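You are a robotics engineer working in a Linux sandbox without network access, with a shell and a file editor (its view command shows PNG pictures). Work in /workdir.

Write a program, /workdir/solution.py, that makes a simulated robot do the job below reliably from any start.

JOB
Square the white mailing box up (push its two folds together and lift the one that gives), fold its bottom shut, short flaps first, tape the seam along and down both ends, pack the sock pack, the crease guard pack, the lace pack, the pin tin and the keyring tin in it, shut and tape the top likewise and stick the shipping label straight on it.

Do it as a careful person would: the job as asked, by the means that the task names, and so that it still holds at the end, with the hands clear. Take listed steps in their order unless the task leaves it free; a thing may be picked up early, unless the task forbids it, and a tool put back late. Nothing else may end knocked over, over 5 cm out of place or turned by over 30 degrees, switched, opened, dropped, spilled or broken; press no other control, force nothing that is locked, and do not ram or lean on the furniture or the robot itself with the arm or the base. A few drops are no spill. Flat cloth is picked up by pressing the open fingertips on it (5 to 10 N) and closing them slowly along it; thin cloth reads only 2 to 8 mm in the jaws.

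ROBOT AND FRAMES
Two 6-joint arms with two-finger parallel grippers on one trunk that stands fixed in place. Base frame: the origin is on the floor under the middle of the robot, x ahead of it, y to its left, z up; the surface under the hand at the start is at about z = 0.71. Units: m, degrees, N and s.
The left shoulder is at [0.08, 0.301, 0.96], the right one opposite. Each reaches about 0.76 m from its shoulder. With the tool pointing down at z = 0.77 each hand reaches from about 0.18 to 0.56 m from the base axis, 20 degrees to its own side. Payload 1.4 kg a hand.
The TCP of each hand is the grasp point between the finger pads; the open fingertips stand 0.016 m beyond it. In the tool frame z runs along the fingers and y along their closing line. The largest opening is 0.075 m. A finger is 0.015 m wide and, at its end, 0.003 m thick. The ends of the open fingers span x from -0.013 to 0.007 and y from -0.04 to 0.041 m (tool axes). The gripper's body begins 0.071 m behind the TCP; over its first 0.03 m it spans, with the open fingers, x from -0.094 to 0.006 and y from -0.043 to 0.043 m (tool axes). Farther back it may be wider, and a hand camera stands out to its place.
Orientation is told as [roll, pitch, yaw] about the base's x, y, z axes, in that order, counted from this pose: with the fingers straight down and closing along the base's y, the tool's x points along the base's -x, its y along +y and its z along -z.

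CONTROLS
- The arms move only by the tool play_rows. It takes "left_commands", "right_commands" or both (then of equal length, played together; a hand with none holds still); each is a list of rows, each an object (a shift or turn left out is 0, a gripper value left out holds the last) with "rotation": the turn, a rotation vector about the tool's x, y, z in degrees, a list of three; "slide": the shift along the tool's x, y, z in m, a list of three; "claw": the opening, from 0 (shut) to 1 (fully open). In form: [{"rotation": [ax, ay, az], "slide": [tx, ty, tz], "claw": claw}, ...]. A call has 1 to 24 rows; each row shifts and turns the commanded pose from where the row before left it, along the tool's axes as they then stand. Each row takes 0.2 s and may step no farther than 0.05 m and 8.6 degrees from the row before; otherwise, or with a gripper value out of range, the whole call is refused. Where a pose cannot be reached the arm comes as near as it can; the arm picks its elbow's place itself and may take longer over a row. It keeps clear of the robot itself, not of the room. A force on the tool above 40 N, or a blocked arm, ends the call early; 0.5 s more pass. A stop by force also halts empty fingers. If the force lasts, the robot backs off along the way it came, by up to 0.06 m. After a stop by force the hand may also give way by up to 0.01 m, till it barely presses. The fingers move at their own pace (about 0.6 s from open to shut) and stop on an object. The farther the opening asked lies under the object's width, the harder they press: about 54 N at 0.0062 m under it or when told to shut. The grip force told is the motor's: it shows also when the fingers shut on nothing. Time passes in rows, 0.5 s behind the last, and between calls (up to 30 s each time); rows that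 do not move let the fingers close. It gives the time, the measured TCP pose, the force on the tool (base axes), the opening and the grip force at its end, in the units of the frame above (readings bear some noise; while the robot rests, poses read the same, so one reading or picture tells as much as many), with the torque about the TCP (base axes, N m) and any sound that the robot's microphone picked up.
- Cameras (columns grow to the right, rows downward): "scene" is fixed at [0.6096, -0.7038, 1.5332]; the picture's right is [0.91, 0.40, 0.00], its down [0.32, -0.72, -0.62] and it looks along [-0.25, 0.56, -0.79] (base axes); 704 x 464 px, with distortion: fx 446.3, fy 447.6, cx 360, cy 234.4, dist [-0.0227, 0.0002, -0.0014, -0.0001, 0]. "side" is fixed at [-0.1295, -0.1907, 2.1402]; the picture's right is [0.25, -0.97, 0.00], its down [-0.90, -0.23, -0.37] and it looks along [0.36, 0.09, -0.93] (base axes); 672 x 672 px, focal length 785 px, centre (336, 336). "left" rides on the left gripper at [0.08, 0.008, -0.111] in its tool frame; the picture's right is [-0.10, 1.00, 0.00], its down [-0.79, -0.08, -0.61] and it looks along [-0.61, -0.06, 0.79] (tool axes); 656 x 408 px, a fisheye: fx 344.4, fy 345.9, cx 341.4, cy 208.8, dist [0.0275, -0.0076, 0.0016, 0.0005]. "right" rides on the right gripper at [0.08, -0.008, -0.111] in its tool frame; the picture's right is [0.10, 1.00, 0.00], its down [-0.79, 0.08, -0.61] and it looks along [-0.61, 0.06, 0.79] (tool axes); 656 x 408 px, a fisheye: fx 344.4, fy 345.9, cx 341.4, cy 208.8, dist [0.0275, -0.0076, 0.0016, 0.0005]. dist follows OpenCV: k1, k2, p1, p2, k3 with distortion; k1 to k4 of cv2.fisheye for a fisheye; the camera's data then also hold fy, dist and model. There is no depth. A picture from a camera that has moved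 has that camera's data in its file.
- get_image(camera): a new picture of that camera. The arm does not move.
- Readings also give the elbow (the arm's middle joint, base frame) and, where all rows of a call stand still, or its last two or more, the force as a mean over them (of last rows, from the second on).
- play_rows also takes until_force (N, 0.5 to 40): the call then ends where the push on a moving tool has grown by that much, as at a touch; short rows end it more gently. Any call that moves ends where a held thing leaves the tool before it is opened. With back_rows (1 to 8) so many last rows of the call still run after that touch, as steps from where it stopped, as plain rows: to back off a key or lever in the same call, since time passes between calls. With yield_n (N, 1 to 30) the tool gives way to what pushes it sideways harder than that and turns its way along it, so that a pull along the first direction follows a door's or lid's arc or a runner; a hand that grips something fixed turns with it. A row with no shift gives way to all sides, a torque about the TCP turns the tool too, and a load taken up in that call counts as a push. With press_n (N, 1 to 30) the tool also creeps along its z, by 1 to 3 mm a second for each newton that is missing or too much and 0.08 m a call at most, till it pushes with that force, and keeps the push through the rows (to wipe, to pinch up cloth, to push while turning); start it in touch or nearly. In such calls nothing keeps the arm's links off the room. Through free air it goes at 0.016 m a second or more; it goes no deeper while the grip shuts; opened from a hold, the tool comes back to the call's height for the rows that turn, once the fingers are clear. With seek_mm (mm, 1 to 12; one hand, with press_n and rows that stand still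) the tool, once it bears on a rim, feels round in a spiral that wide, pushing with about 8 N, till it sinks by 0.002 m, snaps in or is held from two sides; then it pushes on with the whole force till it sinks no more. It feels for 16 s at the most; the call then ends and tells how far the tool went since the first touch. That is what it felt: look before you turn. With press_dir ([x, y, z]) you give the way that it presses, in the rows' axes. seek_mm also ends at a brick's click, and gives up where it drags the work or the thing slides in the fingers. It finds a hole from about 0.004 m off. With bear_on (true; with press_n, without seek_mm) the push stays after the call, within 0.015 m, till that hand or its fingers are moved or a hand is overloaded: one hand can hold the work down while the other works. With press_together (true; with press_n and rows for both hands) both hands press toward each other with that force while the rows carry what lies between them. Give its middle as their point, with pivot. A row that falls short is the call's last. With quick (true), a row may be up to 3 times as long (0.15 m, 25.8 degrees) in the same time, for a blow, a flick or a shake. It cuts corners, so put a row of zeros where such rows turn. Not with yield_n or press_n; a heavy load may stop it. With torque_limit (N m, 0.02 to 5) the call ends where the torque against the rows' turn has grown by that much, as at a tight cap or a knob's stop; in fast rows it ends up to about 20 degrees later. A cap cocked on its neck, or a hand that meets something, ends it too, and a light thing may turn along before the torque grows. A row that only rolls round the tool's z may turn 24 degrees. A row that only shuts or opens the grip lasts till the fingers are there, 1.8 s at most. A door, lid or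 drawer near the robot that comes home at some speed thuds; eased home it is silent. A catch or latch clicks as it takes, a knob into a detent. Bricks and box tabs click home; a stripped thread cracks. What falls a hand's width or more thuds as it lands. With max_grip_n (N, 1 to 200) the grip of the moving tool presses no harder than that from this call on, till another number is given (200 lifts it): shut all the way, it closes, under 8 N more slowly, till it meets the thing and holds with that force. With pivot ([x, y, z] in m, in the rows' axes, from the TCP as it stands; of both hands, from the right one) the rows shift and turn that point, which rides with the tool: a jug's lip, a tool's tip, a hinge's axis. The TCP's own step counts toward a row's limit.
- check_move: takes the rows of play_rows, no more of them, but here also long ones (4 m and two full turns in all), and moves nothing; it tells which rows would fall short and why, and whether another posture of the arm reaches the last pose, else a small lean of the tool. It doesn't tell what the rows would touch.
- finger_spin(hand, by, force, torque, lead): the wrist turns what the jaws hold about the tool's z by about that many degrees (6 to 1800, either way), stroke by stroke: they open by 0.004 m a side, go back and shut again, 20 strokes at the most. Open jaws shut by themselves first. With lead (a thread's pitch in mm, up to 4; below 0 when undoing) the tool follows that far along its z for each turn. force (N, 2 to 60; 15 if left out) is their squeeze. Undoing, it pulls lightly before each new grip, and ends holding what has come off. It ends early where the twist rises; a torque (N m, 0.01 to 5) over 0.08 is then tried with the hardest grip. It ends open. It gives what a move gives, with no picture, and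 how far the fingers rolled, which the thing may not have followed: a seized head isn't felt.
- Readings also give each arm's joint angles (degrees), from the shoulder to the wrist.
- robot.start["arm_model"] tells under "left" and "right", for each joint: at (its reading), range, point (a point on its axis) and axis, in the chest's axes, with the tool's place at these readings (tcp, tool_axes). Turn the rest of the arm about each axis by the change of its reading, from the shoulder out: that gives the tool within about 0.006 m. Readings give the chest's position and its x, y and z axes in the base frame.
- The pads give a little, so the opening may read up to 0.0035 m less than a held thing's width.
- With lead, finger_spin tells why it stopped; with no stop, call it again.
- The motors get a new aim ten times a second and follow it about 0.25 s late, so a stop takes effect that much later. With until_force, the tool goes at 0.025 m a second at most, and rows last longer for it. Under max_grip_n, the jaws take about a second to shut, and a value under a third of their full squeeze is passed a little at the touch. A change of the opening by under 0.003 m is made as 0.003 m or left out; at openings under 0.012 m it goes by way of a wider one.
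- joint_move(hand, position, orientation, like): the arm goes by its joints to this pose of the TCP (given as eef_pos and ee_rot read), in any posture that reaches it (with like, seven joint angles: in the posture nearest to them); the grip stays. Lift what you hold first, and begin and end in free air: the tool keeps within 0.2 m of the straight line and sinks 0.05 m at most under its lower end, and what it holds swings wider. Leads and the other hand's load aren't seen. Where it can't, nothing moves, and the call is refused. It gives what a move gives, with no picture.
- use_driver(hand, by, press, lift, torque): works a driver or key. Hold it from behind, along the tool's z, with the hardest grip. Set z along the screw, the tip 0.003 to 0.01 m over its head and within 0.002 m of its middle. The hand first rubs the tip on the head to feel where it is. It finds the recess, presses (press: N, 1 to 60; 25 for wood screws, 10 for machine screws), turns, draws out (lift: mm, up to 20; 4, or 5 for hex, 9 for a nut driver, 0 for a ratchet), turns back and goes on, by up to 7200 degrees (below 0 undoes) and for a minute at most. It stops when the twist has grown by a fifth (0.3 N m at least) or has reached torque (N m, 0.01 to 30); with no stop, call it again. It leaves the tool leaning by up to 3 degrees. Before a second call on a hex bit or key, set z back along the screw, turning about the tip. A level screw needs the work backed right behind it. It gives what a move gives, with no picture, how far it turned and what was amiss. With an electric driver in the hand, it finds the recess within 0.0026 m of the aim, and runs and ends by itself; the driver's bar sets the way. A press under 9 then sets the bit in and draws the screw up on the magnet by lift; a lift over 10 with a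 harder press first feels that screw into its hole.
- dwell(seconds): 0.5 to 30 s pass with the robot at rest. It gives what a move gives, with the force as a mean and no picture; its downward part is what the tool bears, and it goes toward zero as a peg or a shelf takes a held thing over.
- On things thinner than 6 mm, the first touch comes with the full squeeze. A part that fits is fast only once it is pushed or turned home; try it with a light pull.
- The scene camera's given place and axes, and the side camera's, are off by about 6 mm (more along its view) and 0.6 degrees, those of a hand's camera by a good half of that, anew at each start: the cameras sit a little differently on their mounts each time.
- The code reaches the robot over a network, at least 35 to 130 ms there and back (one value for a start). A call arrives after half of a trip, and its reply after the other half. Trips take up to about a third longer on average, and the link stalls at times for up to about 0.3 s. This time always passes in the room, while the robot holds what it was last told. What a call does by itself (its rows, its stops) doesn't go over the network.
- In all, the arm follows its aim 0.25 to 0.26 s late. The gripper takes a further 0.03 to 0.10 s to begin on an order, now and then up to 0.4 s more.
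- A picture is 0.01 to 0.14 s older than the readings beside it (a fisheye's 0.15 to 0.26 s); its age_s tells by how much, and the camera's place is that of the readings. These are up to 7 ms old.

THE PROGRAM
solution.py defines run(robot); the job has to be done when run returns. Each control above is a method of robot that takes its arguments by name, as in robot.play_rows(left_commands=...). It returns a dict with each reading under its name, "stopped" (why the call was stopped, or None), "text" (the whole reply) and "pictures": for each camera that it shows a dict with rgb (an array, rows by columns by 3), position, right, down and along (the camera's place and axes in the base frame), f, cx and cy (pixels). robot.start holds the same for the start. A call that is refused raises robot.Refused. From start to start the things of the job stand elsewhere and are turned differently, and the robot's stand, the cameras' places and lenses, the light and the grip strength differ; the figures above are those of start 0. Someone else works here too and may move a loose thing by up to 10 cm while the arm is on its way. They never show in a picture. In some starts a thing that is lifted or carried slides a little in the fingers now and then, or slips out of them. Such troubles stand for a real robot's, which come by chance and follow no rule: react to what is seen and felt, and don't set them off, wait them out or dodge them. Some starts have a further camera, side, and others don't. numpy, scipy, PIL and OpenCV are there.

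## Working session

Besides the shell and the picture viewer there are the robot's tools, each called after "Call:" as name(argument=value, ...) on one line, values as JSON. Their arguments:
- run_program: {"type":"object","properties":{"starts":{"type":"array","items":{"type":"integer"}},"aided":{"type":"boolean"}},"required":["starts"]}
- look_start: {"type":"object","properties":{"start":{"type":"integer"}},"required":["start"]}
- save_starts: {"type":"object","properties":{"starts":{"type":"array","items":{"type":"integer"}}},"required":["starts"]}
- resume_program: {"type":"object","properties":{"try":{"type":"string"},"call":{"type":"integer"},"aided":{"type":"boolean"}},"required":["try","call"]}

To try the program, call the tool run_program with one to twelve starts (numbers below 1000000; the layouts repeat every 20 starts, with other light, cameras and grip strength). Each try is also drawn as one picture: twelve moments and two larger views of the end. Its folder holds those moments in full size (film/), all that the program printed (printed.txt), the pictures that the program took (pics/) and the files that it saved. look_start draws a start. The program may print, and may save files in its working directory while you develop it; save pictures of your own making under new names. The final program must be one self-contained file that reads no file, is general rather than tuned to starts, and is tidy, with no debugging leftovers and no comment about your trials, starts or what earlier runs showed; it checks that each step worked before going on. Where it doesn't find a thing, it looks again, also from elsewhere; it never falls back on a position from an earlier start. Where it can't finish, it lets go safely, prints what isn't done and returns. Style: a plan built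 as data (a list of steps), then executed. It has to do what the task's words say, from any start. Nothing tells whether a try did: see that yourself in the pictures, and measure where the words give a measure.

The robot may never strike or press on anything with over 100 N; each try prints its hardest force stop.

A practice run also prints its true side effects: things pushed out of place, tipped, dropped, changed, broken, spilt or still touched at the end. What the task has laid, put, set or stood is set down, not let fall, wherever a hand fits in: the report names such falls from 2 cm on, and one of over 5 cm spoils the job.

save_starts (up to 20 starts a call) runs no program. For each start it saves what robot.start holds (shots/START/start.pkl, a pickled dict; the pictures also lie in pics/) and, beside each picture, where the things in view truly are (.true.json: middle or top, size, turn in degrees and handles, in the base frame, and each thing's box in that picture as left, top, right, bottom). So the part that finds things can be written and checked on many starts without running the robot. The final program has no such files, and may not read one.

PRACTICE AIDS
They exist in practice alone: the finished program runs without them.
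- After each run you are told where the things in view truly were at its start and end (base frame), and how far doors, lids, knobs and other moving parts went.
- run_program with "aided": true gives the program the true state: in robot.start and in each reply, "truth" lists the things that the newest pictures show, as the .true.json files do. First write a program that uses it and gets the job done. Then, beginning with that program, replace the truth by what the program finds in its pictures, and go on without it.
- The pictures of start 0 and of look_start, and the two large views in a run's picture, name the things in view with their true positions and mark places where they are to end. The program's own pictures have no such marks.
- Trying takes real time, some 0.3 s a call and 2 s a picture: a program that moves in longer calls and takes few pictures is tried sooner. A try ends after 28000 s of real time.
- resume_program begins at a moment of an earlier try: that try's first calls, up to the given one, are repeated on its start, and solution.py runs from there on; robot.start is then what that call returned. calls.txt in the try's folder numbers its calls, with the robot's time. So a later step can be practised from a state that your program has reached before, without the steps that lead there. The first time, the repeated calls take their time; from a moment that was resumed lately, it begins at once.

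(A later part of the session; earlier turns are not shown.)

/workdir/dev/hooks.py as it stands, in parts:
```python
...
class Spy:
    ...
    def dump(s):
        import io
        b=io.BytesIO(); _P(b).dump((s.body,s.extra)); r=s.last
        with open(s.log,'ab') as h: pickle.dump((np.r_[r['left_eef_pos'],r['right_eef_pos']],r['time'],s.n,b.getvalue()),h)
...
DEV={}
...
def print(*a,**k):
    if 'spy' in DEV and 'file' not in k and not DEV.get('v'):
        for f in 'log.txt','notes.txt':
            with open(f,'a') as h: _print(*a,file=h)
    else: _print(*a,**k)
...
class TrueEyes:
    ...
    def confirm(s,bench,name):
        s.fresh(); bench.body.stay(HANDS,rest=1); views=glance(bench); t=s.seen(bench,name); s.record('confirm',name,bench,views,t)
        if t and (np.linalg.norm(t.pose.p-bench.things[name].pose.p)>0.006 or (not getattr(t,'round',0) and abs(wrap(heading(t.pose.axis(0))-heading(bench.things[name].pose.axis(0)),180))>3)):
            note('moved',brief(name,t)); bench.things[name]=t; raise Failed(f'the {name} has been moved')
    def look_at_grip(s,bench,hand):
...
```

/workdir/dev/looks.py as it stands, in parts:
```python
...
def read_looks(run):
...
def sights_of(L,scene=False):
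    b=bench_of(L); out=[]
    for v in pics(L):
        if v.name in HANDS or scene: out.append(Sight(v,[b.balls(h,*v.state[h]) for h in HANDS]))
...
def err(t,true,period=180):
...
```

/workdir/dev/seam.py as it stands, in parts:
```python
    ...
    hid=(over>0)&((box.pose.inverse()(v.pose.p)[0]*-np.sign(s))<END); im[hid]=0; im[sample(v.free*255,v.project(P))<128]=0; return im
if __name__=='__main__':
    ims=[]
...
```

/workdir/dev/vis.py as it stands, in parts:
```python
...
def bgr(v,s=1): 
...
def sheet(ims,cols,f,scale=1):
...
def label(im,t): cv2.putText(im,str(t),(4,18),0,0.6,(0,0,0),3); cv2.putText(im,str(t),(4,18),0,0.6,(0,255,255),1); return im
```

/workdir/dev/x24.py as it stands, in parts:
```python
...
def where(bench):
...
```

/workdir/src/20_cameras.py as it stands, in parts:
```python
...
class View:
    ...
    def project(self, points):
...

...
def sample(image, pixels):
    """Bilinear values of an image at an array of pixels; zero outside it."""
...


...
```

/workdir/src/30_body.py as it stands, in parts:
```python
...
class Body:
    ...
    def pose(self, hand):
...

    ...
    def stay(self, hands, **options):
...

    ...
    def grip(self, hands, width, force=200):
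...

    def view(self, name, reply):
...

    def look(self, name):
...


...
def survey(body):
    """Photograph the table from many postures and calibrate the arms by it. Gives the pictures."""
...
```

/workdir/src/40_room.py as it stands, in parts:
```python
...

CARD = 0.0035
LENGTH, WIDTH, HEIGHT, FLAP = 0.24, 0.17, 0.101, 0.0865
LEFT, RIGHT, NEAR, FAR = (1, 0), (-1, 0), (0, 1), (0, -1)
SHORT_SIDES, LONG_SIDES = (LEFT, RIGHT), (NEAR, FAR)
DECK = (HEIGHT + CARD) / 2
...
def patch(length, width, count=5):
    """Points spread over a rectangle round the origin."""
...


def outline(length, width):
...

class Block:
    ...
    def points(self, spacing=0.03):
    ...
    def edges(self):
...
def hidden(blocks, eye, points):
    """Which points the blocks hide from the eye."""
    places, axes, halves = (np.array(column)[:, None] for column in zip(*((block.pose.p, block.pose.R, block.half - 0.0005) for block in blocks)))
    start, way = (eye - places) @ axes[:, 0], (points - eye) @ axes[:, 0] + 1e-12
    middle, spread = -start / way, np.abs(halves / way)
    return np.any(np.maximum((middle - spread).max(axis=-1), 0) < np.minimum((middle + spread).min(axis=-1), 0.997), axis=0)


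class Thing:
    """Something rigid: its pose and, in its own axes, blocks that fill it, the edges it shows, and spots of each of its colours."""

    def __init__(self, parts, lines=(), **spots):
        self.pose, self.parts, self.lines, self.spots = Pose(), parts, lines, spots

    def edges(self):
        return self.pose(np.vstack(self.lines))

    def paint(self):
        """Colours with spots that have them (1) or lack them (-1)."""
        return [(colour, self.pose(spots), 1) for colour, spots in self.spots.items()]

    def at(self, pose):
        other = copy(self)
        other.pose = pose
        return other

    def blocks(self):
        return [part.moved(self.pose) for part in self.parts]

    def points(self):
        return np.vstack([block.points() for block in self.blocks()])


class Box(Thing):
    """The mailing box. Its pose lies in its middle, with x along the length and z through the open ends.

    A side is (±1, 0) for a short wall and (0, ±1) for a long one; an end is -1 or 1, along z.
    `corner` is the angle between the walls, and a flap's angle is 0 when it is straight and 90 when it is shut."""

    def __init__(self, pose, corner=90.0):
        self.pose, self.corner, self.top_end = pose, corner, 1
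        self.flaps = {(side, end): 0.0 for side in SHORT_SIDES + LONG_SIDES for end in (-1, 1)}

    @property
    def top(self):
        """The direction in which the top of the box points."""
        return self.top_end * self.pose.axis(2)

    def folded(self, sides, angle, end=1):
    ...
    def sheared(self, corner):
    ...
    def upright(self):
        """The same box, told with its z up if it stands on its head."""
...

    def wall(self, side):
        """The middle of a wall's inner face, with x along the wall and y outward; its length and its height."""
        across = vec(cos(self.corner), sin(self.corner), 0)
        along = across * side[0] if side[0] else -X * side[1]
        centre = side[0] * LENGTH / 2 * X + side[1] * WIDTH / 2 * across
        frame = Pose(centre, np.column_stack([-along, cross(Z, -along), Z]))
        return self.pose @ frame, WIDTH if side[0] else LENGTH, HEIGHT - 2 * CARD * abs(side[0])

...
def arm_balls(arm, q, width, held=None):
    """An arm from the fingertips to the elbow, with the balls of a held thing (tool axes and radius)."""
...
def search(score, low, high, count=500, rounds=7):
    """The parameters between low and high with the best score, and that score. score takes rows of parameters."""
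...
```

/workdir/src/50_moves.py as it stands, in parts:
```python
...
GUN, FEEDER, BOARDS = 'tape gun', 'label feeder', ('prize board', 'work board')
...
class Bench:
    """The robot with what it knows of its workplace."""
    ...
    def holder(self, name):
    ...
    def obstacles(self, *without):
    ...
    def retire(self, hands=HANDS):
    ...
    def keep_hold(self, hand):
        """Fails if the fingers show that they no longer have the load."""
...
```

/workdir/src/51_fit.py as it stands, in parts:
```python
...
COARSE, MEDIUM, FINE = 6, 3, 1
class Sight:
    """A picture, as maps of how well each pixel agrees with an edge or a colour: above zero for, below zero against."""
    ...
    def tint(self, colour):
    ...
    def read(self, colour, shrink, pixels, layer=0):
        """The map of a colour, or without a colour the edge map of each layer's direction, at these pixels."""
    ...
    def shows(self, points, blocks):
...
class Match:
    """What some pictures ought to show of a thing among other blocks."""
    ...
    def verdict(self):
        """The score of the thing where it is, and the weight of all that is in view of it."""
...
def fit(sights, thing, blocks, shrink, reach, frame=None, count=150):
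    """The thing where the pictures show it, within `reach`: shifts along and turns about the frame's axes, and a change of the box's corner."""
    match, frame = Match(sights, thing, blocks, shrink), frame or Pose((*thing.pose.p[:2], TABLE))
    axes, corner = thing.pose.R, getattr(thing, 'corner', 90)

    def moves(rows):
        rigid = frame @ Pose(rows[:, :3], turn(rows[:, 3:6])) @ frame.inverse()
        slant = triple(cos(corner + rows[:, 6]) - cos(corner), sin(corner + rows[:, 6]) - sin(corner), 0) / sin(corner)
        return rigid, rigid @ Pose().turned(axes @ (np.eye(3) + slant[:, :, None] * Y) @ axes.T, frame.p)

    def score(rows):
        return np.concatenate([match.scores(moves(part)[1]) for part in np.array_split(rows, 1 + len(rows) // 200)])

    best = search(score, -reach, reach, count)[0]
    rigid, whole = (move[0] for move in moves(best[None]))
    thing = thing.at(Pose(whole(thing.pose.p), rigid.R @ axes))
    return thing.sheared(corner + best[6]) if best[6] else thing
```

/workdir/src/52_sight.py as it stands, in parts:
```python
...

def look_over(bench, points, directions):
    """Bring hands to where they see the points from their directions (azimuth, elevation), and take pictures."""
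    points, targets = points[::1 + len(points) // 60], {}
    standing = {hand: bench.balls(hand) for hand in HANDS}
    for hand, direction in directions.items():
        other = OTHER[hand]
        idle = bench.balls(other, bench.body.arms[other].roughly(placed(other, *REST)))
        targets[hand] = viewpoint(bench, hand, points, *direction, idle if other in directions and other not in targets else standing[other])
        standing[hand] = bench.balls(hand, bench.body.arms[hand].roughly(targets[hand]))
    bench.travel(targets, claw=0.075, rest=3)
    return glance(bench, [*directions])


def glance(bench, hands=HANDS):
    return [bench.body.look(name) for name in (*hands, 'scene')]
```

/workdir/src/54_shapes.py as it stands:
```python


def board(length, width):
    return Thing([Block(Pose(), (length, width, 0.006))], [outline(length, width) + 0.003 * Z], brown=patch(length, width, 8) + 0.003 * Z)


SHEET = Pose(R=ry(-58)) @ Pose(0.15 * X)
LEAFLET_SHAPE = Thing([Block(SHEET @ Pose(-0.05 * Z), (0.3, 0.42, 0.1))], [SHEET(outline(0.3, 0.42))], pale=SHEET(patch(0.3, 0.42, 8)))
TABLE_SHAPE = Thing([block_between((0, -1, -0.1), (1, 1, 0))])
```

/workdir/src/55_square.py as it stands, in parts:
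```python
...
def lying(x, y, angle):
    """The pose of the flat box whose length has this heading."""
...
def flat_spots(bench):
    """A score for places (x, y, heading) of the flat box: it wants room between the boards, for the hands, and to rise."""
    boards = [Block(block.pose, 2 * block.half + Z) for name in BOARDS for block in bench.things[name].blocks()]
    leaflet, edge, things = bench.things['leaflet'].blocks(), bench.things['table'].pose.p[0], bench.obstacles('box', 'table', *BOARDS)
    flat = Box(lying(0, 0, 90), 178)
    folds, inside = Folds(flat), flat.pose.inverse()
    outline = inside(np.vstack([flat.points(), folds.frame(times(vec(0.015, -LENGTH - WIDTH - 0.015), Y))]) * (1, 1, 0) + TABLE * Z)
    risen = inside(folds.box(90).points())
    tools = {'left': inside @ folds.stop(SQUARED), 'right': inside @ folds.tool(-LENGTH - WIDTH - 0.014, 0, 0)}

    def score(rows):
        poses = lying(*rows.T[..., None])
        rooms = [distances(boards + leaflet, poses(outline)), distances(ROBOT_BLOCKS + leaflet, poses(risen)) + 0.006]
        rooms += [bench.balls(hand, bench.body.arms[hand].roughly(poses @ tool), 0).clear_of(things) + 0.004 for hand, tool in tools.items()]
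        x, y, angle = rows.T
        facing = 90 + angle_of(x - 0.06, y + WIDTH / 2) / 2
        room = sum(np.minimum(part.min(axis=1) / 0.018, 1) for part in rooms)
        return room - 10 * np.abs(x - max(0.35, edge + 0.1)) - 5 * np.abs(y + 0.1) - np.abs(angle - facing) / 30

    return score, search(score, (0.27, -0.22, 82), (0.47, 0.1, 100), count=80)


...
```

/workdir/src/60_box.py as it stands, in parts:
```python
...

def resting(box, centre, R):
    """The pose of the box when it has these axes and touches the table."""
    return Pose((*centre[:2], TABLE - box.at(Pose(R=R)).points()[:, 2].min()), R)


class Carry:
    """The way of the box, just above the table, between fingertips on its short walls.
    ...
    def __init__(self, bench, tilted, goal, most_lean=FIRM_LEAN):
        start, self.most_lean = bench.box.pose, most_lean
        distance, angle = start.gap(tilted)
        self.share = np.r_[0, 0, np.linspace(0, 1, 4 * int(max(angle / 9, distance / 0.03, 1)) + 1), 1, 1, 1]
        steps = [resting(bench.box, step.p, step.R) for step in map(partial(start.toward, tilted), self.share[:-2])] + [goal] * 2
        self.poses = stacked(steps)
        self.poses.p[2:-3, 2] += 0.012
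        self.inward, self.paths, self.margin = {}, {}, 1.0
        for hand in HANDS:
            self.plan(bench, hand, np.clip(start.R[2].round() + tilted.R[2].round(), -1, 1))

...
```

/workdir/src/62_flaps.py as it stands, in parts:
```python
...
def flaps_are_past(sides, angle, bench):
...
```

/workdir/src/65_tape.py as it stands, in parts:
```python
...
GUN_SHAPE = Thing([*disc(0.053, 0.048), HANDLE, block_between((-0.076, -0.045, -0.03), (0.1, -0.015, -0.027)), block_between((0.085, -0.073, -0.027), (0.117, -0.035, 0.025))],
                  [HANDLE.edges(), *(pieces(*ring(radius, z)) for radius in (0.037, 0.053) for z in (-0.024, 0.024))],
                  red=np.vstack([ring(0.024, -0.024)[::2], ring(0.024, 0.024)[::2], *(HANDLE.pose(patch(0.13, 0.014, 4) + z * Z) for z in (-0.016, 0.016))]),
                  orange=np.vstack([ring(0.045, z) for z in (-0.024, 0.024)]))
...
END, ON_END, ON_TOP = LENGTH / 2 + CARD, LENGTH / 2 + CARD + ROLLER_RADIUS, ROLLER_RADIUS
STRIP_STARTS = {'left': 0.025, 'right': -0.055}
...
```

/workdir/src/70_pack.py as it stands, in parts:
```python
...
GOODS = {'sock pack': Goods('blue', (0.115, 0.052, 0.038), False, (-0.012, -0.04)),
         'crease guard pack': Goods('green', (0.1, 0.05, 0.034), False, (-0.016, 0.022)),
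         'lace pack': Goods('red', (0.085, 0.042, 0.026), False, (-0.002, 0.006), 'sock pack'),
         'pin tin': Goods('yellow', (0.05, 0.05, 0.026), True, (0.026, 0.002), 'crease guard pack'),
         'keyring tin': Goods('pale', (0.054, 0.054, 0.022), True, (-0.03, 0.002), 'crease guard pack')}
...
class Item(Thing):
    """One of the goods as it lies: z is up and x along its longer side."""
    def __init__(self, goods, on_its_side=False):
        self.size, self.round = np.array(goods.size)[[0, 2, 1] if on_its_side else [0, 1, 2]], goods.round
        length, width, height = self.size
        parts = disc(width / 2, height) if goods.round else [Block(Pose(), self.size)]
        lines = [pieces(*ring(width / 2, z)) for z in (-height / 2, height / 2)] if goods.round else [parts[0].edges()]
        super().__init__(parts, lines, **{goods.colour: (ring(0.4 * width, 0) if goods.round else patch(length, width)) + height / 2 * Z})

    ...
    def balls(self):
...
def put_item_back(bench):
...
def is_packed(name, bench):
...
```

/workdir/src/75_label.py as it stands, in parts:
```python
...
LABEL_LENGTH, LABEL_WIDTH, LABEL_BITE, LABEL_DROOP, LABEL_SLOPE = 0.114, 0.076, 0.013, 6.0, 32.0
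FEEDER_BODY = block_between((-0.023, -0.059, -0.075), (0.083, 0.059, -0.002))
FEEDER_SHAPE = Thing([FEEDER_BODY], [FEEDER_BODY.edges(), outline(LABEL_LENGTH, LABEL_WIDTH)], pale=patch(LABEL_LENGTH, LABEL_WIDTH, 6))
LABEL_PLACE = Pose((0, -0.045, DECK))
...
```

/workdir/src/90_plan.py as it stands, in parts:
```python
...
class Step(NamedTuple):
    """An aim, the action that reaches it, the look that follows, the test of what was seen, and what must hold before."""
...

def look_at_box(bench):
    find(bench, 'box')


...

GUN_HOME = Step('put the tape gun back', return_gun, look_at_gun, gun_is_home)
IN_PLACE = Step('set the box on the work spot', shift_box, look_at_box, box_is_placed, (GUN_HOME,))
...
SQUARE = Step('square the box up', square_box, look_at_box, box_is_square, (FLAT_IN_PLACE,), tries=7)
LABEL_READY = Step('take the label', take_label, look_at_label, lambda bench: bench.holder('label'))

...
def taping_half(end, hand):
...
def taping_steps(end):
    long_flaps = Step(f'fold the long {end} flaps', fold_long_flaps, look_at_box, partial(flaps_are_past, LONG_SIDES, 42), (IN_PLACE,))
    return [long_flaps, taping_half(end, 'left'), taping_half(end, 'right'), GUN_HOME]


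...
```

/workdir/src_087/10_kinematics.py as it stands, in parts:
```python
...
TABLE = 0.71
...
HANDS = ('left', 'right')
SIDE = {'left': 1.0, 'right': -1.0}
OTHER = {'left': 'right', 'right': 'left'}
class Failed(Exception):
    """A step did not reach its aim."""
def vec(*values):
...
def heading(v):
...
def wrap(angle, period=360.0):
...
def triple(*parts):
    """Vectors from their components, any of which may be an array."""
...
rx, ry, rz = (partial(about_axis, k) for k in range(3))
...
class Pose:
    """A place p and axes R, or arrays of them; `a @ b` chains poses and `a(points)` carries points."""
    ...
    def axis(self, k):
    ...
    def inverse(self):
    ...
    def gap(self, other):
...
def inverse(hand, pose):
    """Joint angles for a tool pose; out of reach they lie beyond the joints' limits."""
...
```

View /tmp/a.png

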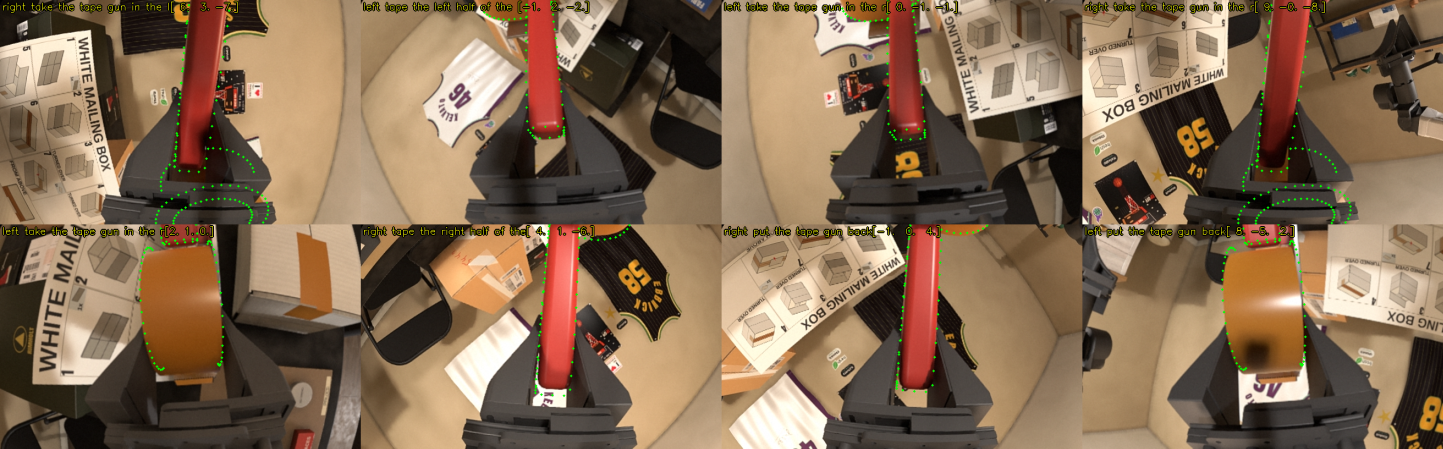

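```bash
cd /workdir; cat > src/53_find.py <<'E'


# ---------------------------------------------------------------- finding things

def reach(x=0.0, y=0.0, z=0.0, turn_x=0.0, turn_y=0.0, turn_z=0.0, corner=0.0):
    return vec(x, y, z, turn_x, turn_y, turn_z, corner)


def refine(sights, thing, blocks, within, frame=None):
    thing = fit(sights, thing, blocks, MEDIUM, np.minimum(within, reach(0.02, 0.02, 0.015, 6, 6, 8, 10)), frame)
    return fit(sights, thing, blocks, FINE, np.minimum(within, reach(0.006, 0.006, 0.006, 2, 2, 2, 3)), frame, 100)


class Finding(NamedTuple):
    """A thing as some pictures show it, its score, and the weight of all that is in view of it."""
    thing: Thing
    score: float
    weight: float

    @property
    def sure(self):
        return self.weight > 20 and self.score > self.thing.least_quality * self.weight


def judge(sights, thing, blocks):
    return Finding(thing, *Match(sights, thing, blocks, FINE).verdict())


def locate(sights, guesses, blocks, distance):
    """The best of some guesses, each fitted within a distance; the earlier ones are favoured."""
    found = []
    for guess in guesses:
        within = reach(distance, distance, turn_z=guess.turning, corner=12 * isinstance(guess, Box))
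        rough = fit(sights, guess, blocks, COARSE, within, count=int(100 + 2500 * distance))
        rough = fit(sights, rough, blocks, COARSE, np.minimum(within, reach(0.04, 0.04, turn_z=20, corner=10)), count=80)
        found.append(judge(sights, refine(sights, rough, blocks, within), blocks))
    note('locate', *(round(one.score) for one in found), verbose=1) #DEV
    return found[np.argmax([one.score * (1 - 0.03 * k) for k, one in enumerate(found)])]


def take_stock(sights):
    """All things, each searched for on its side of the table or round its board."""
    things = {}

    def seek(name, shape, pose, distance):
        found = locate(sights, [shape.at(pose)], [], distance)
        note('stock', name, *found[1:], verbose=1) #DEV
        if not found.sure:
            raise Failed(f'the {name} is not to be seen')
        things[name] = found.thing
        return vec(*found.thing.pose.p[:2], TABLE + BOARD)

    seek('box', Box(Pose(), FLAT), lying(0.38, -0.05, 90), 0.22)
    seek('leaflet', LEAFLET_SHAPE, Pose((0.56, 0, TABLE)), 0.22)
    middle = seek(BOARDS[0], board(0.25, 0.3), Pose((0.4, 0.33, TABLE + BOARD / 2)), 0.2)
    for name, goods in GOODS.items():
        seek(name, Item(goods), Pose(middle + goods.size[2] / 2 * Z), 0.17)
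    middle = seek(BOARDS[1], board(0.29, 0.35), Pose((0.42, -0.45, TABLE + BOARD / 2)), 0.2)
    seek(GUN, GUN_SHAPE, Pose(middle + 0.029 * Z), 0.17)
    seek(FEEDER, FEEDER_SHAPE, Pose(middle + 0.075 * Z), 0.17)
    edge = np.median([things[name].points()[:, 0].min() for name in ('box', *BOARDS)]) - 0.03
    return {**things, 'table': TABLE_SHAPE.at(Pose((edge, 0, TABLE)))}


def survey_table(bench):
    bench.things = take_stock([Sight(view) for view in survey(bench.body)])
    bench.homes = {name: thing.pose for name, thing in bench.things.items()}


def fit_flaps(sights, box, blocks):
    """The box with the angles of its upper flaps. A hidden flap stays as it is thought to be."""
    for side in LONG_SIDES + SHORT_SIDES:
        thought = best = box.flaps[side, 1]
        for shrink, angles in (MEDIUM, lambda: np.r_[thought, -24:103:6]), (FINE, lambda: best + np.arange(-4, 5, 2)):
            best = max(angles(), key=lambda angle: Match(sights, box.folded([side], angle), blocks, shrink).verdict()[0] - 0.03 * abs(angle - thought))
        box = box.folded([side], float(best))
    return box


def read_box(sights, box, blocks):
    """The box with its flaps, and then its place once more."""
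    if box.pose.R[2, 2] > 0.7:
        box = fit_flaps(sights, box, blocks)
    return judge(sights, refine(sights, box, blocks, reach(0.008, 0.008, 0.004, turn_z=3, corner=4)), blocks)


def look_directions(bench, name, shift):
    """Where the free hands look from: azimuth and elevation."""
    if name == 'box':
        azimuth, elevation = (112, 35) if flaps_are_past(LONG_SIDES, 75, bench) else (125, 48)
        return {hand: (SIDE[hand] * (azimuth + shift), elevation + shift / 2) for hand in HANDS if not bench.loads[hand]}
    hand = 'left' if bench.things[name].pose.p[1] > (-0.12 if name in GOODS else 0.12) else 'right'
    return {hand: (SIDE[hand] * (165 - shift), 85 if is_packed(name, bench) else 66)}


def overview(bench):
    """Pictures of the whole table."""
    sights, middle = [], vec(bench.things['table'].pose.p[0] + 0.2, 0, TABLE)
    for hand, y in ('left', 0.35), ('right', -0.45), ('left', 0.05), ('right', -0.1):
        with suppress(Failed):
            sights += look_over(bench, middle + y * Y + patch(0.3, 0.36), {hand: (160 * SIDE[hand], 70)})
            bench.retire([hand])
    return sights + glance(bench, ['scene'])


def find(bench, name):
    """Look at a thing where it is thought to be; failing that, search the table and look from another side. Gives the last pictures."""
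    for shift in 0, 20, -20:
        thought, blocks = bench.things[name], bench.obstacles(name)
        with suppress(Failed):
            sights = look_over(bench, thought.points(), look_directions(bench, name, shift))
            found = locate(sights, thought.guesses(), blocks, 0.11)
            found = read_box(sights, found.thing, blocks) if name == 'box' else found
            found_note(bench, name, sights, found) #DEV
            if found.sure:
                bench.things[name] = found.thing
                if thought.pose.gap(found.thing.pose)[0] < 0.07 or shift < 0:
                    return sights
                continue
        seeds = [guess.at(Pose((0.4, y, guess.pose.p[2]), guess.pose.R)) for guess in thought.guesses() for y in (0, 0.4, -0.4)]
        found = locate(overview(bench), seeds, blocks, 0.26)
        found_note(bench, name, None, found) #DEV
        if found.score > 0:
            bench.things[name] = found.thing
    raise Failed(f'the {name} is not to be found')


def confirm(bench, name):
    """With the hands at the ready, make sure that a thing is still in its place."""
    bench.body.stay(HANDS, rest=1)
    sights, thought, blocks = glance(bench), bench.things[name], bench.obstacles(name)
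    here = judge(sights, refine(sights, thought, blocks, reach(0.02, 0.02, turn_z=thought.turning)), blocks)
    around = locate(sights, [thought], blocks, 0.11)
    found = around if around.score > max(1.25 * here.score, here.score + 10) else here
    shift = np.linalg.norm(found.thing.pose.p - thought.pose.p)
    twist = abs(wrap(heading(found.thing.pose.axis(0)) - heading(thought.pose.axis(0)), 180))
    confirm_note(bench, name, sights, here, around) #DEV
    if found.sure and max(shift / 0.01, twist / 5) > 1 + bench.attempt / 3:
        bench.things[name] = found.thing
        raise Failed(f'the {name} has been moved')
    if not found.sure and found.weight > 60 and bench.attempt == 0:
        raise Failed(f'the {name} is not where it was')


def look_at_grip(bench):
    """See with both cameras how the gun has slid and turned between the pads."""
    hand = bench.holder(GUN)
    bench.keep_hold(hand)
    body, load, other = bench.body, bench.loads[hand], OTHER[hand]
    gun = GUN_SHAPE.at(body.pose(hand) @ load.grip.inverse())
    sights = look_over(bench, gun.points(), {other: (105 * SIDE[other], 30)}, GUN) + glance(bench, [hand], GUN)
    gun, blocks, within = gun.at(body.pose(hand) @ load.grip.inverse()), bench.obstacles(), reach(0.025, z=0.025, turn_y=30)
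    found = judge(sights, refine(sights, fit(sights, gun, blocks, COARSE, within, body.pose(hand)), blocks, within, body.pose(hand)), blocks)
    grip_note(bench, hand, sights, gun, found) #DEV
    if found.sure:
        bench.load(hand, load._replace(grip=found.thing.pose.inverse() @ body.pose(hand)))


def shares(sights, points, blocks, picture):
    """For each group of points, the highest mean that any sight's `picture` has on those in its view; -1 if none has them in view."""
    best = np.full(len(points), -1.0)
    for sight in sights:
        pixels = sight.view.project(points)
        seen = (sample(sight.view.free, pixels) > 0.9) & sight.shows(points.reshape(-1, 3), blocks).reshape(points.shape[:2])
        mean = np.sum(sample(picture(sight), pixels) * seen, axis=1) / np.maximum(seen.sum(axis=1), 1)
        best = np.maximum(best, np.where(seen.mean(axis=1) > 0.6, mean, -1))
    return best


def taped_halves(bench, sights):
    """The halves of the upper seam, each with its end, on which the pictures show tape and no bare stretch."""
    if bench.box.pose.R[2, 2] < 0.7 or not flaps_are_past(LONG_SIDES, 75, bench):
        return set()
    along = np.arange(-END - 0.03, END + 0.031, 0.005)
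    spots = triple(np.clip(along, -END, END)[:, None], np.linspace(-0.01, 0.01, 5), DECK - np.maximum(np.abs(along[:, None]) - END, 0))
    tape = shares(sights, bench.box.pose(spots * 1.02), bench.obstacles(), lambda sight: sight.tint('orange'))
    bare = np.convolve((0 <= tape) & (tape < 0.4), np.ones(3), 'same') == 3
    note('tape', ''.join('?' if t < 0 else str(int(t * 9.9)) for t in tape[::-1])) #DEV
    halves = {'left': along > -STRIP_STARTS['right'], 'right': along <= -STRIP_STARTS['right']}
    return {hand for hand, half in halves.items() if not bare[half].any() and np.mean(tape[half] > 0.4) > 0.3}


def look_at_box(bench):
    bench.taped = taped_halves(bench, find(bench, 'box'))


def look_at_gun(bench):
    if not bench.holder(GUN):
        find(bench, GUN)


def look_at_item(name, bench):
    if bench.holder(name):
        put_item_back(bench)
    find(bench, name)


def look_at_feeder(bench):
    """The label is not in the hand if the feeder still shows it."""
    spots = bench.things[FEEDER].pose(patch(0.06, 0.05) + 0.015 * X)
    pale = shares(glance(bench), spots[None], [], lambda sight: sight.tint('pale'))[0]
    note('feeder', pale) #DEV
    if pale > 0.5:
        bench.load('right', None)


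def look_at_label(bench):
    """The label is on the box if its print shows there."""
    if not bench.holder('label'):
        sights = find(bench, 'box')
        spots = (bench.box.pose @ LABEL_PLACE)(patch(LABEL_LENGTH, 0.04, 40) - 0.008 * Y + 0.002 * Z)
        print_ = shares(sights, spots[None], [], lambda sight: np.float32(cv2.morphologyEx(sight.rgb[..., 0], cv2.MORPH_BLACKHAT, np.ones((7, 7))) > 0.15))[0]
        note('print', print_) #DEV
        bench.labelled = print_ > 0.03
E
python3 - <<'E'
def sub(p,a,b,n=1):
    s=open(p).read(); assert s.count(a)==n,(p,a,s.count(a)); open(p,'w').write(s.replace(a,b))
sub('src/52_sight.py','def look_over(bench, points, directions):','def look_over(bench, points, directions, held=None):')
sub('src/52_sight.py','return glance(bench, [*directions])','return glance(bench, directions, held)')
sub('src/52_sight.py','''def glance(bench, hands=HANDS):
    return [bench.body.look(name) for name in (*hands, 'scene')]''','''def glance(bench, cameras=HANDS, held=None):
    """Pictures in which the arms and their loads hide things, but for the held thing that is looked at."""
    arms = [arm_balls(arm, arm.goal, arm.width) if bench.holder(held) == hand else bench.balls(hand) for hand, arm in bench.body.arms.items()]
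    return [Sight(bench.body.look(name), arms) for name in cameras]''')
sub('src/40_room.py','''    """Something rigid: its pose and, in its own axes, blocks that fill it, the edges it shows, and spots of each of its colours."""

    def __init__(self, parts, lines=(), **spots):
        self.pose, self.parts, self.lines, self.spots = Pose(), parts, lines, spots
''','''    """Something rigid: its pose and, in its own axes, blocks that fill it, the edges it shows, and spots of each of its colours.

    It is searched for within `turning` degrees of its heading, and taken as found from `least_quality` on."""
    least_quality = 0.17

    def __init__(self, parts, lines=(), turning=90, **spots):
        self.pose, self.parts, self.lines, self.turning, self.spots = Pose(), parts, lines, turning, spots

    def guesses(self):
        """The ways in which it may lie, the expected one first."""
        return [self]
''')
sub('src/40_room.py','''when it is shut."""

''','''when it is shut."""
    turning, least_quality = 30, 0.04

''')
sub('src/40_room.py','''    def wall(self, side):''','''    def resting(self, centre, R):
        """Its pose when it has these axes and touches the table."""
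        return Pose((*centre[:2], TABLE - self.at(Pose(R=R)).points()[:, 2].min()), R)

    def guesses(self):
        """It may have tipped either way, and while it lies with both ends open it may have any corner."""
        tipped = sorted((self.at(self.pose @ Pose(R=rx(angle))) for angle in (90, -90)), key=lambda box: box.top @ (Z - X))
        others = [box.sheared(90.0) for box in tipped]
        if self.top[0] > 0.7:
            others += [self.sheared(corner) for corner in (FLAT - 10, 145.0, 120.0, 95.0) if abs(corner - self.corner) > 12]
        return [self] + [box.at(box.resting(box.pose.p, box.pose.R)).upright() for box in others]

    def wall(self, side):''')
sub('src/40_room.py','CARD = 0.0035\n','CARD, BOARD, FLAT = 0.0035, 0.006, 178.0\n')
sub('src/60_box.py','''def resting(box, centre, R):
    """The pose of the box when it has these axes and touches the table."""
    return Pose((*centre[:2], TABLE - box.at(Pose(R=R)).points()[:, 2].min()), R)


''','')
sub('src/60_box.py','resting(bench.box, ','bench.box.resting(',3)
sub('src/55_square.py','Box(lying(0, 0, 90), 178)','Box(lying(0, 0, 90), FLAT)')
sub('src/54_shapes.py','(length, width, 0.006))], [outline(length, width) + 0.003 * Z], brown=patch(length, width, 8) + 0.003 * Z)','(length, width, BOARD))], [outline(length, width) + BOARD / 2 * Z], brown=patch(length, width, 8) + BOARD / 2 * Z)')
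sub('src/54_shapes.py','[SHEET(outline(0.3, 0.42))], pale','[SHEET(outline(0.3, 0.42))], 10, pale')
sub('src/65_tape.py','''for z in (-0.024, 0.024))],
''','''for z in (-0.024, 0.024))], 180,
''')
sub('src/75_label.py','outline(LABEL_LENGTH, LABEL_WIDTH)], pale','outline(LABEL_LENGTH, LABEL_WIDTH)], 60, pale')
sub('src/70_pack.py','self.size, self.round = np.array(goods.size)[[0, 2, 1] if on_its_side else [0, 1, 2]], goods.round','self.goods, self.size, self.round = goods, np.array(goods.size)[[0, 2, 1] if on_its_side else [0, 1, 2]], goods.round')
sub('src/70_pack.py','super().__init__(parts, lines, **','super().__init__(parts, lines, 0 if goods.round else 90, **')
sub('src/70_pack.py','''    def paint(self):''','''    def guesses(self):
        """A pack may lie flat or on its side, and any of the goods on the ground or on another."""
        under = self.pose.p[2] - self.size[2] / 2
        levels = [under] + [level for level in (TABLE + 0.004, TABLE + 0.04) if abs(level - under) > 0.008]
        items = [self] if self.round else [self, Item(self.goods, self.size[1] == self.goods.size[1])]
        return [item.at(Pose((*self.pose.p[:2], level + item.size[2] / 2), self.pose.R)) for level in levels for item in items]

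    def paint(self):''')
sub('src/40_room.py','''    """Which points the blocks hide from the eye."""
''','''    """Which points the blocks hide from the eye."""
    if not blocks:
        return np.zeros(len(points), bool)
''')
sub('src/51_fit.py','return thing.sheared(corner + best[6]) if best[6] else thing','return thing.sheared(corner + best[6]) if best[6] else thing')
sub('src/51_fit.py','''    best = search(score, -reach, reach, count)[0]''','''    best = search(score, -reach, np.minimum(reach, (*reach[:6], FLAT + 1 - corner)), count)[0]''')
s=open('src/90_plan.py').read(); a=s.index('def look_at_box'); b=s.index('GUN_HOME = '); s=s[:a]+s[b:]
s=s.replace("take_label, look_at_label","take_label, look_at_feeder")
s=s.replace('''    return [long_flaps, taping_half(end, 'left'), taping_half(end, 'right'), GUN_HOME]''','''    halves = taping_half(end, 'left'), taping_half(end, 'right')
    return [long_flaps, Step(f'tape the whole {end} seam', Bench.retire, look_at_box, lambda bench: len(bench.taped) == 2, (*halves, GUN_HOME), tries=3)]''')
open('src/90_plan.py','w').write(s)
E
cat >> dev/hooks.py <<'E'
def found_note(*a): pass
confirm_note=grip_note=found_note
E
cat > dev/p4.py <<'E'
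exec(open('/workdir/dev/vis.py').read())
import re
notes=[]
def note(*a,**k): notes.append(' '.join(map(fmt,a)))
def flaps(t): return np.array([t.flaps[s,1] for s in SHORT_SIDES+LONG_SIDES])
rows=[]
for r in sys.argv[2:]:
    Ls=read_looks(r); before=None
    for i,L in enumerate(Ls):
        if L['kind']!='find' or L['true'] is None or not re.search(sys.argv[1],L['name']+' '+L['aim']): continue
        b,S=sights_of(L); n=L['name']; t=L['things'][n]; true=L['true']; bl=b.obstacles(n); t0=time.time(); notes.clear()
        if n=='box' and os.environ.get('OLD') and before is not None: t=before
        f=locate(S,t.guesses(),bl,.11)
        if n=='box': f=read_box(S,f.thing,bl); before=true; b.box=f.thing; tp=taped_halves(b,S)
        g=f.thing; d=np.linalg.norm(g.pose.p-true.pose.p)*1000; yaw=0 if getattr(g,'round',0) else abs(wrap(heading(g.pose.axis(0))-heading(true.pose.axis(0)),180))
        row=dict(run=r[-3:],i=i,name=n,aim=L['aim'],d=d,yaw=yaw,q=f.score/f.weight,w=f.weight,t=time.time()-t0,notes=list(notes),e=err(g,true))
        if n=='box': row.update(cor=abs(g.corner-true.corner),top=g.top@true.top,fl=flaps(g)-flaps(true),true=flaps(true),tp=tp)
        else: row.update(cor=0,top=float(np.allclose(g.size,true.size)) if n in GOODS else 1,fl=np.zeros(4),true=0)
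        rows.append(row)
pickle.dump(rows,open('/tmp/p4_%s.pkl'%sys.argv[2],'wb'))
E
cat > /tmp/sum4.py <<'E'
import pickle,glob,numpy as np,sys
from collections import defaultdict
R=defaultdict(list); rows=[r for f in glob.glob('/tmp/p4_*.pkl') for r in pickle.load(open(f,'rb'))]
for r in rows: R[r['name'][:4]+' '+r['aim'][:24]].append(r)
if len(sys.argv)<2:
  for k,v in R.items():
    g=lambda n:np.array([r[n] for r in v])
    print('%-30s n%2d mm %.0f/%.0f deg %.1f cor %.1f q %.2f..%.2f w>%3.0f flaps'%(k,len(v),np.median(g('d')),g('d').max(),g('yaw').max(),g('cor').max(),g('q').min(),g('q').max(),g('w').min()),np.abs(g('fl')).max(0).round().astype(int),'%.1fs'%g('t').mean())
for r in rows:
    if r['d']>8 or r['yaw']>3.5 or r['cor']>4 or r['top']<.9 or np.abs(r['fl']).max()>6: print(r['run'],r['i'],r['name'][:4],r['aim'][:20],r['e'],'cor %.0f top %.0f q%.2f'%(r['cor'],r['top'],r['q']),r['fl'].round().astype(int),np.round(r['true']).astype(int),r['notes'][0])
E
rm -f /tmp/p4_*; time (python3 dev/p4.py . 087_start140 087_start143 087_start145 087_start147 > /tmp/o1 2>&1 &  python3 dev/p4.py . 087_start149 087_start152 087_start157 087_start158 > /tmp/o2 2>&1; wait); tail -5 /tmp/o1 /tmp/o2; python3 /tmp/sum4.py
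```

```text
box draw the flat box to the   n 9 mm 4/5 deg 0.4 cor 1.0 q 0.38..0.44 w>586 flaps [0 0 0 0] 2.1s
box square the box up          n10 mm 3/4 deg 0.4 cor 0.9 q 0.32..0.41 w>550 flaps [1 0 1 0] 2.1s
box turn the box bottom up     n 8 mm 3/5 deg 0.7 cor 1.0 q 0.21..0.28 w>946 flaps [ 2 22  2  3] 3.0s
box fold the short bottom fl   n 7 mm 2/40 deg 18.5 cor 15.9 q 0.07..0.28 w>802 flaps [47 35  2 29] 3.1s
box fold the long bottom fla   n 7 mm 2/3 deg 0.3 cor 0.5 q 0.18..0.25 w>789 flaps [108   9   5   1] 3.1s
tape take the tape gun in the  n11 mm 2/6 deg 0.8 cor 0.0 q 0.40..0.46 w>212 flaps [0 0 0 0] 0.2s
box tape the left half of th   n11 mm 5/55 deg 2.0 cor 16.0 q 0.16..0.27 w>287 flaps [22 11 10  4] 2.8s
box tape the right half of t   n 9 mm 4/5 deg 1.5 cor 3.4 q 0.12..0.25 w>496 flaps [24 26 26 16] 3.0s
tape put the tape gun back     n 9 mm 1/3 deg 0.7 cor 0.0 q 0.41..0.46 w>242 flaps [0 0 0 0] 0.2s
box tip the box on its side    n 5 mm 2/3 deg 0.6 cor 1.0 q 0.32..0.39 w>438 flaps [1 2 0 0] 1.2s
box turn the box top up        n 5 mm 2/4 deg 0.5 cor 0.9 q 0.24..0.33 w>873 flaps [1 0 2 2] 3.1s
sock pack the sock pack        n 5 mm 3/7 deg 0.7 cor 0.0 q 0.35..0.45 w>108 flaps [0 0 0 0] 0.4s
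crea pack the crease guard pa  n 5 mm 3/8 deg 2.0 cor 0.0 q 0.28..0.36 w> 83 flaps [0 0 0 0] 0.4s
lace pack the lace pack        n 5 mm 3/5 deg 0.8 cor 0.0 q 0.35..0.40 w>136 flaps [0 0 0 0] 0.3s
pin  pack the pin tin          n 5 mm 3/4 deg 0.0 cor 0.0 q 0.36..0.41 w>111 flaps [0 0 0 0] 0.2s
keyr pack the keyring tin      n 5 mm 3/60 deg 0.0 cor 0.0 q 0.29..0.44 w> 18 flaps [0 0 0 0] 0.2s
box fold the short top flaps   n 5 mm 1/4 deg 0.3 cor 0.4 q 0.25..0.32 w>712 flaps [3 2 1 2] 3.1s
box tuck the far flap over t   n 5 mm 1/4 deg 0.3 cor 0.6 q 0.25..0.30 w>629 flaps [2 2 1 1] 3.1s
box fold the long top flaps    n 7 mm 1/52 deg 0.3 cor 1.4 q 0.04..0.29 w>509 flaps [ 2 17 40 14] 2.8s
labe take the label            n 4 mm 3/5 deg 0.3 cor 0.0 q 0.28..0.47 w>182 flaps [0 0 0 0] 0.2s
box stick the label on         n 4 mm 3/4 deg 0.3 cor 1.2 q 0.13..0.19 w>627 flaps [15  8 20 44] 3.1s
box set the box on the work    n21 mm 3/60 deg 2.5 cor 1.5 q 0.14..0.29 w>357 flaps [ 5  4  3 21] 2.8s
140 16 box tape the left half o   -1    1  -4   0.0 cor 0 top 1 q0.20 [-5  8 10 -2] [91 90 90 90] locate 114 77 59
140 22 box tape the right half    -2   -3  -2  -0.2 cor 2 top 1 q0.16 [ -9 -16  -2   0] [91 90 90 90] locate 143 98 89
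140 57 box tape the left half o   -2    3  -2   0.7 cor 1 top 1 q0.18 [-21  -2   0   0] [91 90 90 90] locate 85 2 -1
140 72 box stick the label on   -2   -2  -1  -0.2 cor 1 top 1 q0.19 [  3  -6   0 -12] [91 90 90 90] locate 115 57 55
143 16 box fold the long bottom   -2   -1   0  -0.1 cor 1 top 1 q0.18 [-108    1    3   -1] [90 91 53 53] locate 141 32 74
143 20 box tape the left half o  -31    6 -45   0.2 cor 16 top 0 q0.22 [0 0 1 0] [90 90 52 53] locate -45 51 10
143 22 box set the box on the w  -46    2 -39  -2.5 cor 0 top -0 q0.17 [0 0 0 2] [90 90 53 51] locate 18 48 25
143 24 box set the box on the w   42    0 -42   0.3 cor 2 top 0 q0.14 [0 0 0 0] [90 90 53 51] locate 73 2 92
145 8 box fold the short botto   40   -5   3  18.5 cor 16 top 1 q0.07 [-47 -35   1  29] [91 95 -1 -1] locate 53 4 4
145 12 box fold the long bottom    0   -2   3   0.2 cor 0 top 1 q0.20 [ 1 -9 -3 -1] [91 95 53 53] locate 161 -27 26
145 24 box tape the right half    -0   -3   1  -1.0 cor 0 top 1 q0.13 [ -8 -26 -18  -4] [92 94 90 90] locate 89 34 33
145 38 crea pack the crease guar    2   -3   7  -2.0 cor 0 top 0 q0.35 [0 0 0 0] 0 locate 20 29 13 15
145 47 keyr pack the keyring tin    9   59  -2   0.0 cor 0 top 1 q0.44 [0 0 0 0] 0 locate 8 1
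145 57 box fold the long top fl    1   -3   0   0.2 cor 0 top 1 q0.18 [-1 17  1 -1] [91 83  7 31] locate 3 -42 -49
145 67 box fold the long top fl  -30   -4  42   0.1 cor 1 top -0 q0.04 [ 0 -2 40 14] [91 84 12 37] locate -24 14 -54
149 16 box tape the left half o   -6    1   3  -0.3 cor 2 top 1 q0.17 [-19  -1   0  -4] [91 91 90 90] locate 91 70 60
149 22 box tape the right half    -4   -2   0  -0.5 cor 0 top 1 q0.25 [  4   3 -14   8] [91 91 90 90] locate 137 98 102
149 57 box tape the left half o   -7    0   0   2.0 cor 2 top 1 q0.16 [12 -2 -2 -4] [90 90 90 90] locate 80 26 1
149 63 box tape the right half    -4   -1  -0  -0.2 cor 1 top 1 q0.16 [  0  -4 -26 -16] [90 90 90 90] locate 93 25 51
149 72 box stick the label on   -4   -0  -1  -0.3 cor 0 top 1 q0.14 [ -2  -8 -20 -44] [90 90 90 90] locate 58 33 29
152 16 box tape the left half o   -4    5  -1   0.7 cor 1 top 1 q0.19 [-17   0   2   0] [91 91 90 90] locate 166 74 88
157 6 box turn the box bottom     1    1  -0  -0.3 cor 1 top 1 q0.21 [  0 -22   0   0] [0 0 0 0] locate 240 13 -8
157 12 box set the box on the w   -1   -0   1   0.1 cor 1 top 1 q0.27 [-5  4  1 21] [91 90 53 53] locate 232 15 56
157 18 box tape the left half o   -2   -1  -0   0.1 cor 0 top 1 q0.27 [-5 11  0  0] [91 91 90 90] locate 238 112 65
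157 24 box tape the right half    -1   -1  -2  -0.9 cor 1 top 1 q0.20 [  7 -22  -2 -14] [91 90 90 90] locate 120 83 68
157 59 box tape the left half o   -3    3  -0   0.7 cor 2 top 1 q0.17 [-5  8  0 -2] [91 90 90 90] locate 125 4 33
157 65 box tape the right half    -4   -2   2  -1.5 cor 3 top 1 q0.12 [7 0 0 6] [91 90 90 90] locate 55 18 52
157 74 box stick the label on   -1    0  -1  -0.2 cor 0 top 1 q0.13 [ 15  -8 -10 -20] [91 90 90 90] locate 73 50 36
158 16 box tape the left half o   -4   -0   0   0.9 cor 1 top 1 q0.19 [-19   0   0  -2] [91 90 90 90] locate 149 82 61
158 22 box tape the right half    -3   -1  -0   0.2 cor 1 top 1 q0.20 [ -4 -20 -14   6] [91 90 90 90] locate 123 85 78
158 65 box tape the left half o   -4   -0   1   0.6 cor 0 top 1 q0.20 [-22  -2  -2  -2] [90 90 90 90] locate 123 14 20
158 71 box tape the right half    -5    0  -2   0.3 cor 3 top 1 q0.17 [-24   0  -2   4] [90 90 90 90] locate 97 22 21
158 80 box stick the label on   -2   -1   1  -0.1 cor 1 top 1 q0.15 [  4  -8  -2 -38] [90 90 90 90] locate 81 22 73
real	2m49.500s
user	5m28.329s
sys	0m1.238s
tail: option used in invalid context -- 5
```

```bash
cd /workdir; cat > dev/show.py <<'E'
exec(open('/workdir/dev/vis.py').read())
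def dots(im,s,t,bl,col):
    e=t.edges().mean(1); e=e[s.shows(e,bl+t.blocks())]
    for p in s.view.project(e): cv2.circle(im,tuple(p.round().astype(int).tolist()),1,col,-1)
if __name__=='__main__':
    ims=[]
    for a in sys.argv[1:]:
        r,i=a.split(':'); L=read_looks(r if '_' in r else '087_start'+r)[int(i)]; b,S=sights_of(L); n=L['name']
        for s in S:
            im=bgr(s.view); dots(im,s,L['true'],b.obstacles(n),(0,255,0)); dots(im,s,L['things'][n],b.obstacles(n),(255,0,255)); ims.append(label(im,a))
    sheet(ims,3,'/tmp/a.png',0.72)
E
python3 dev/show.py 145:8 145:47 143:16 145:38
```

```text
(no output)
```

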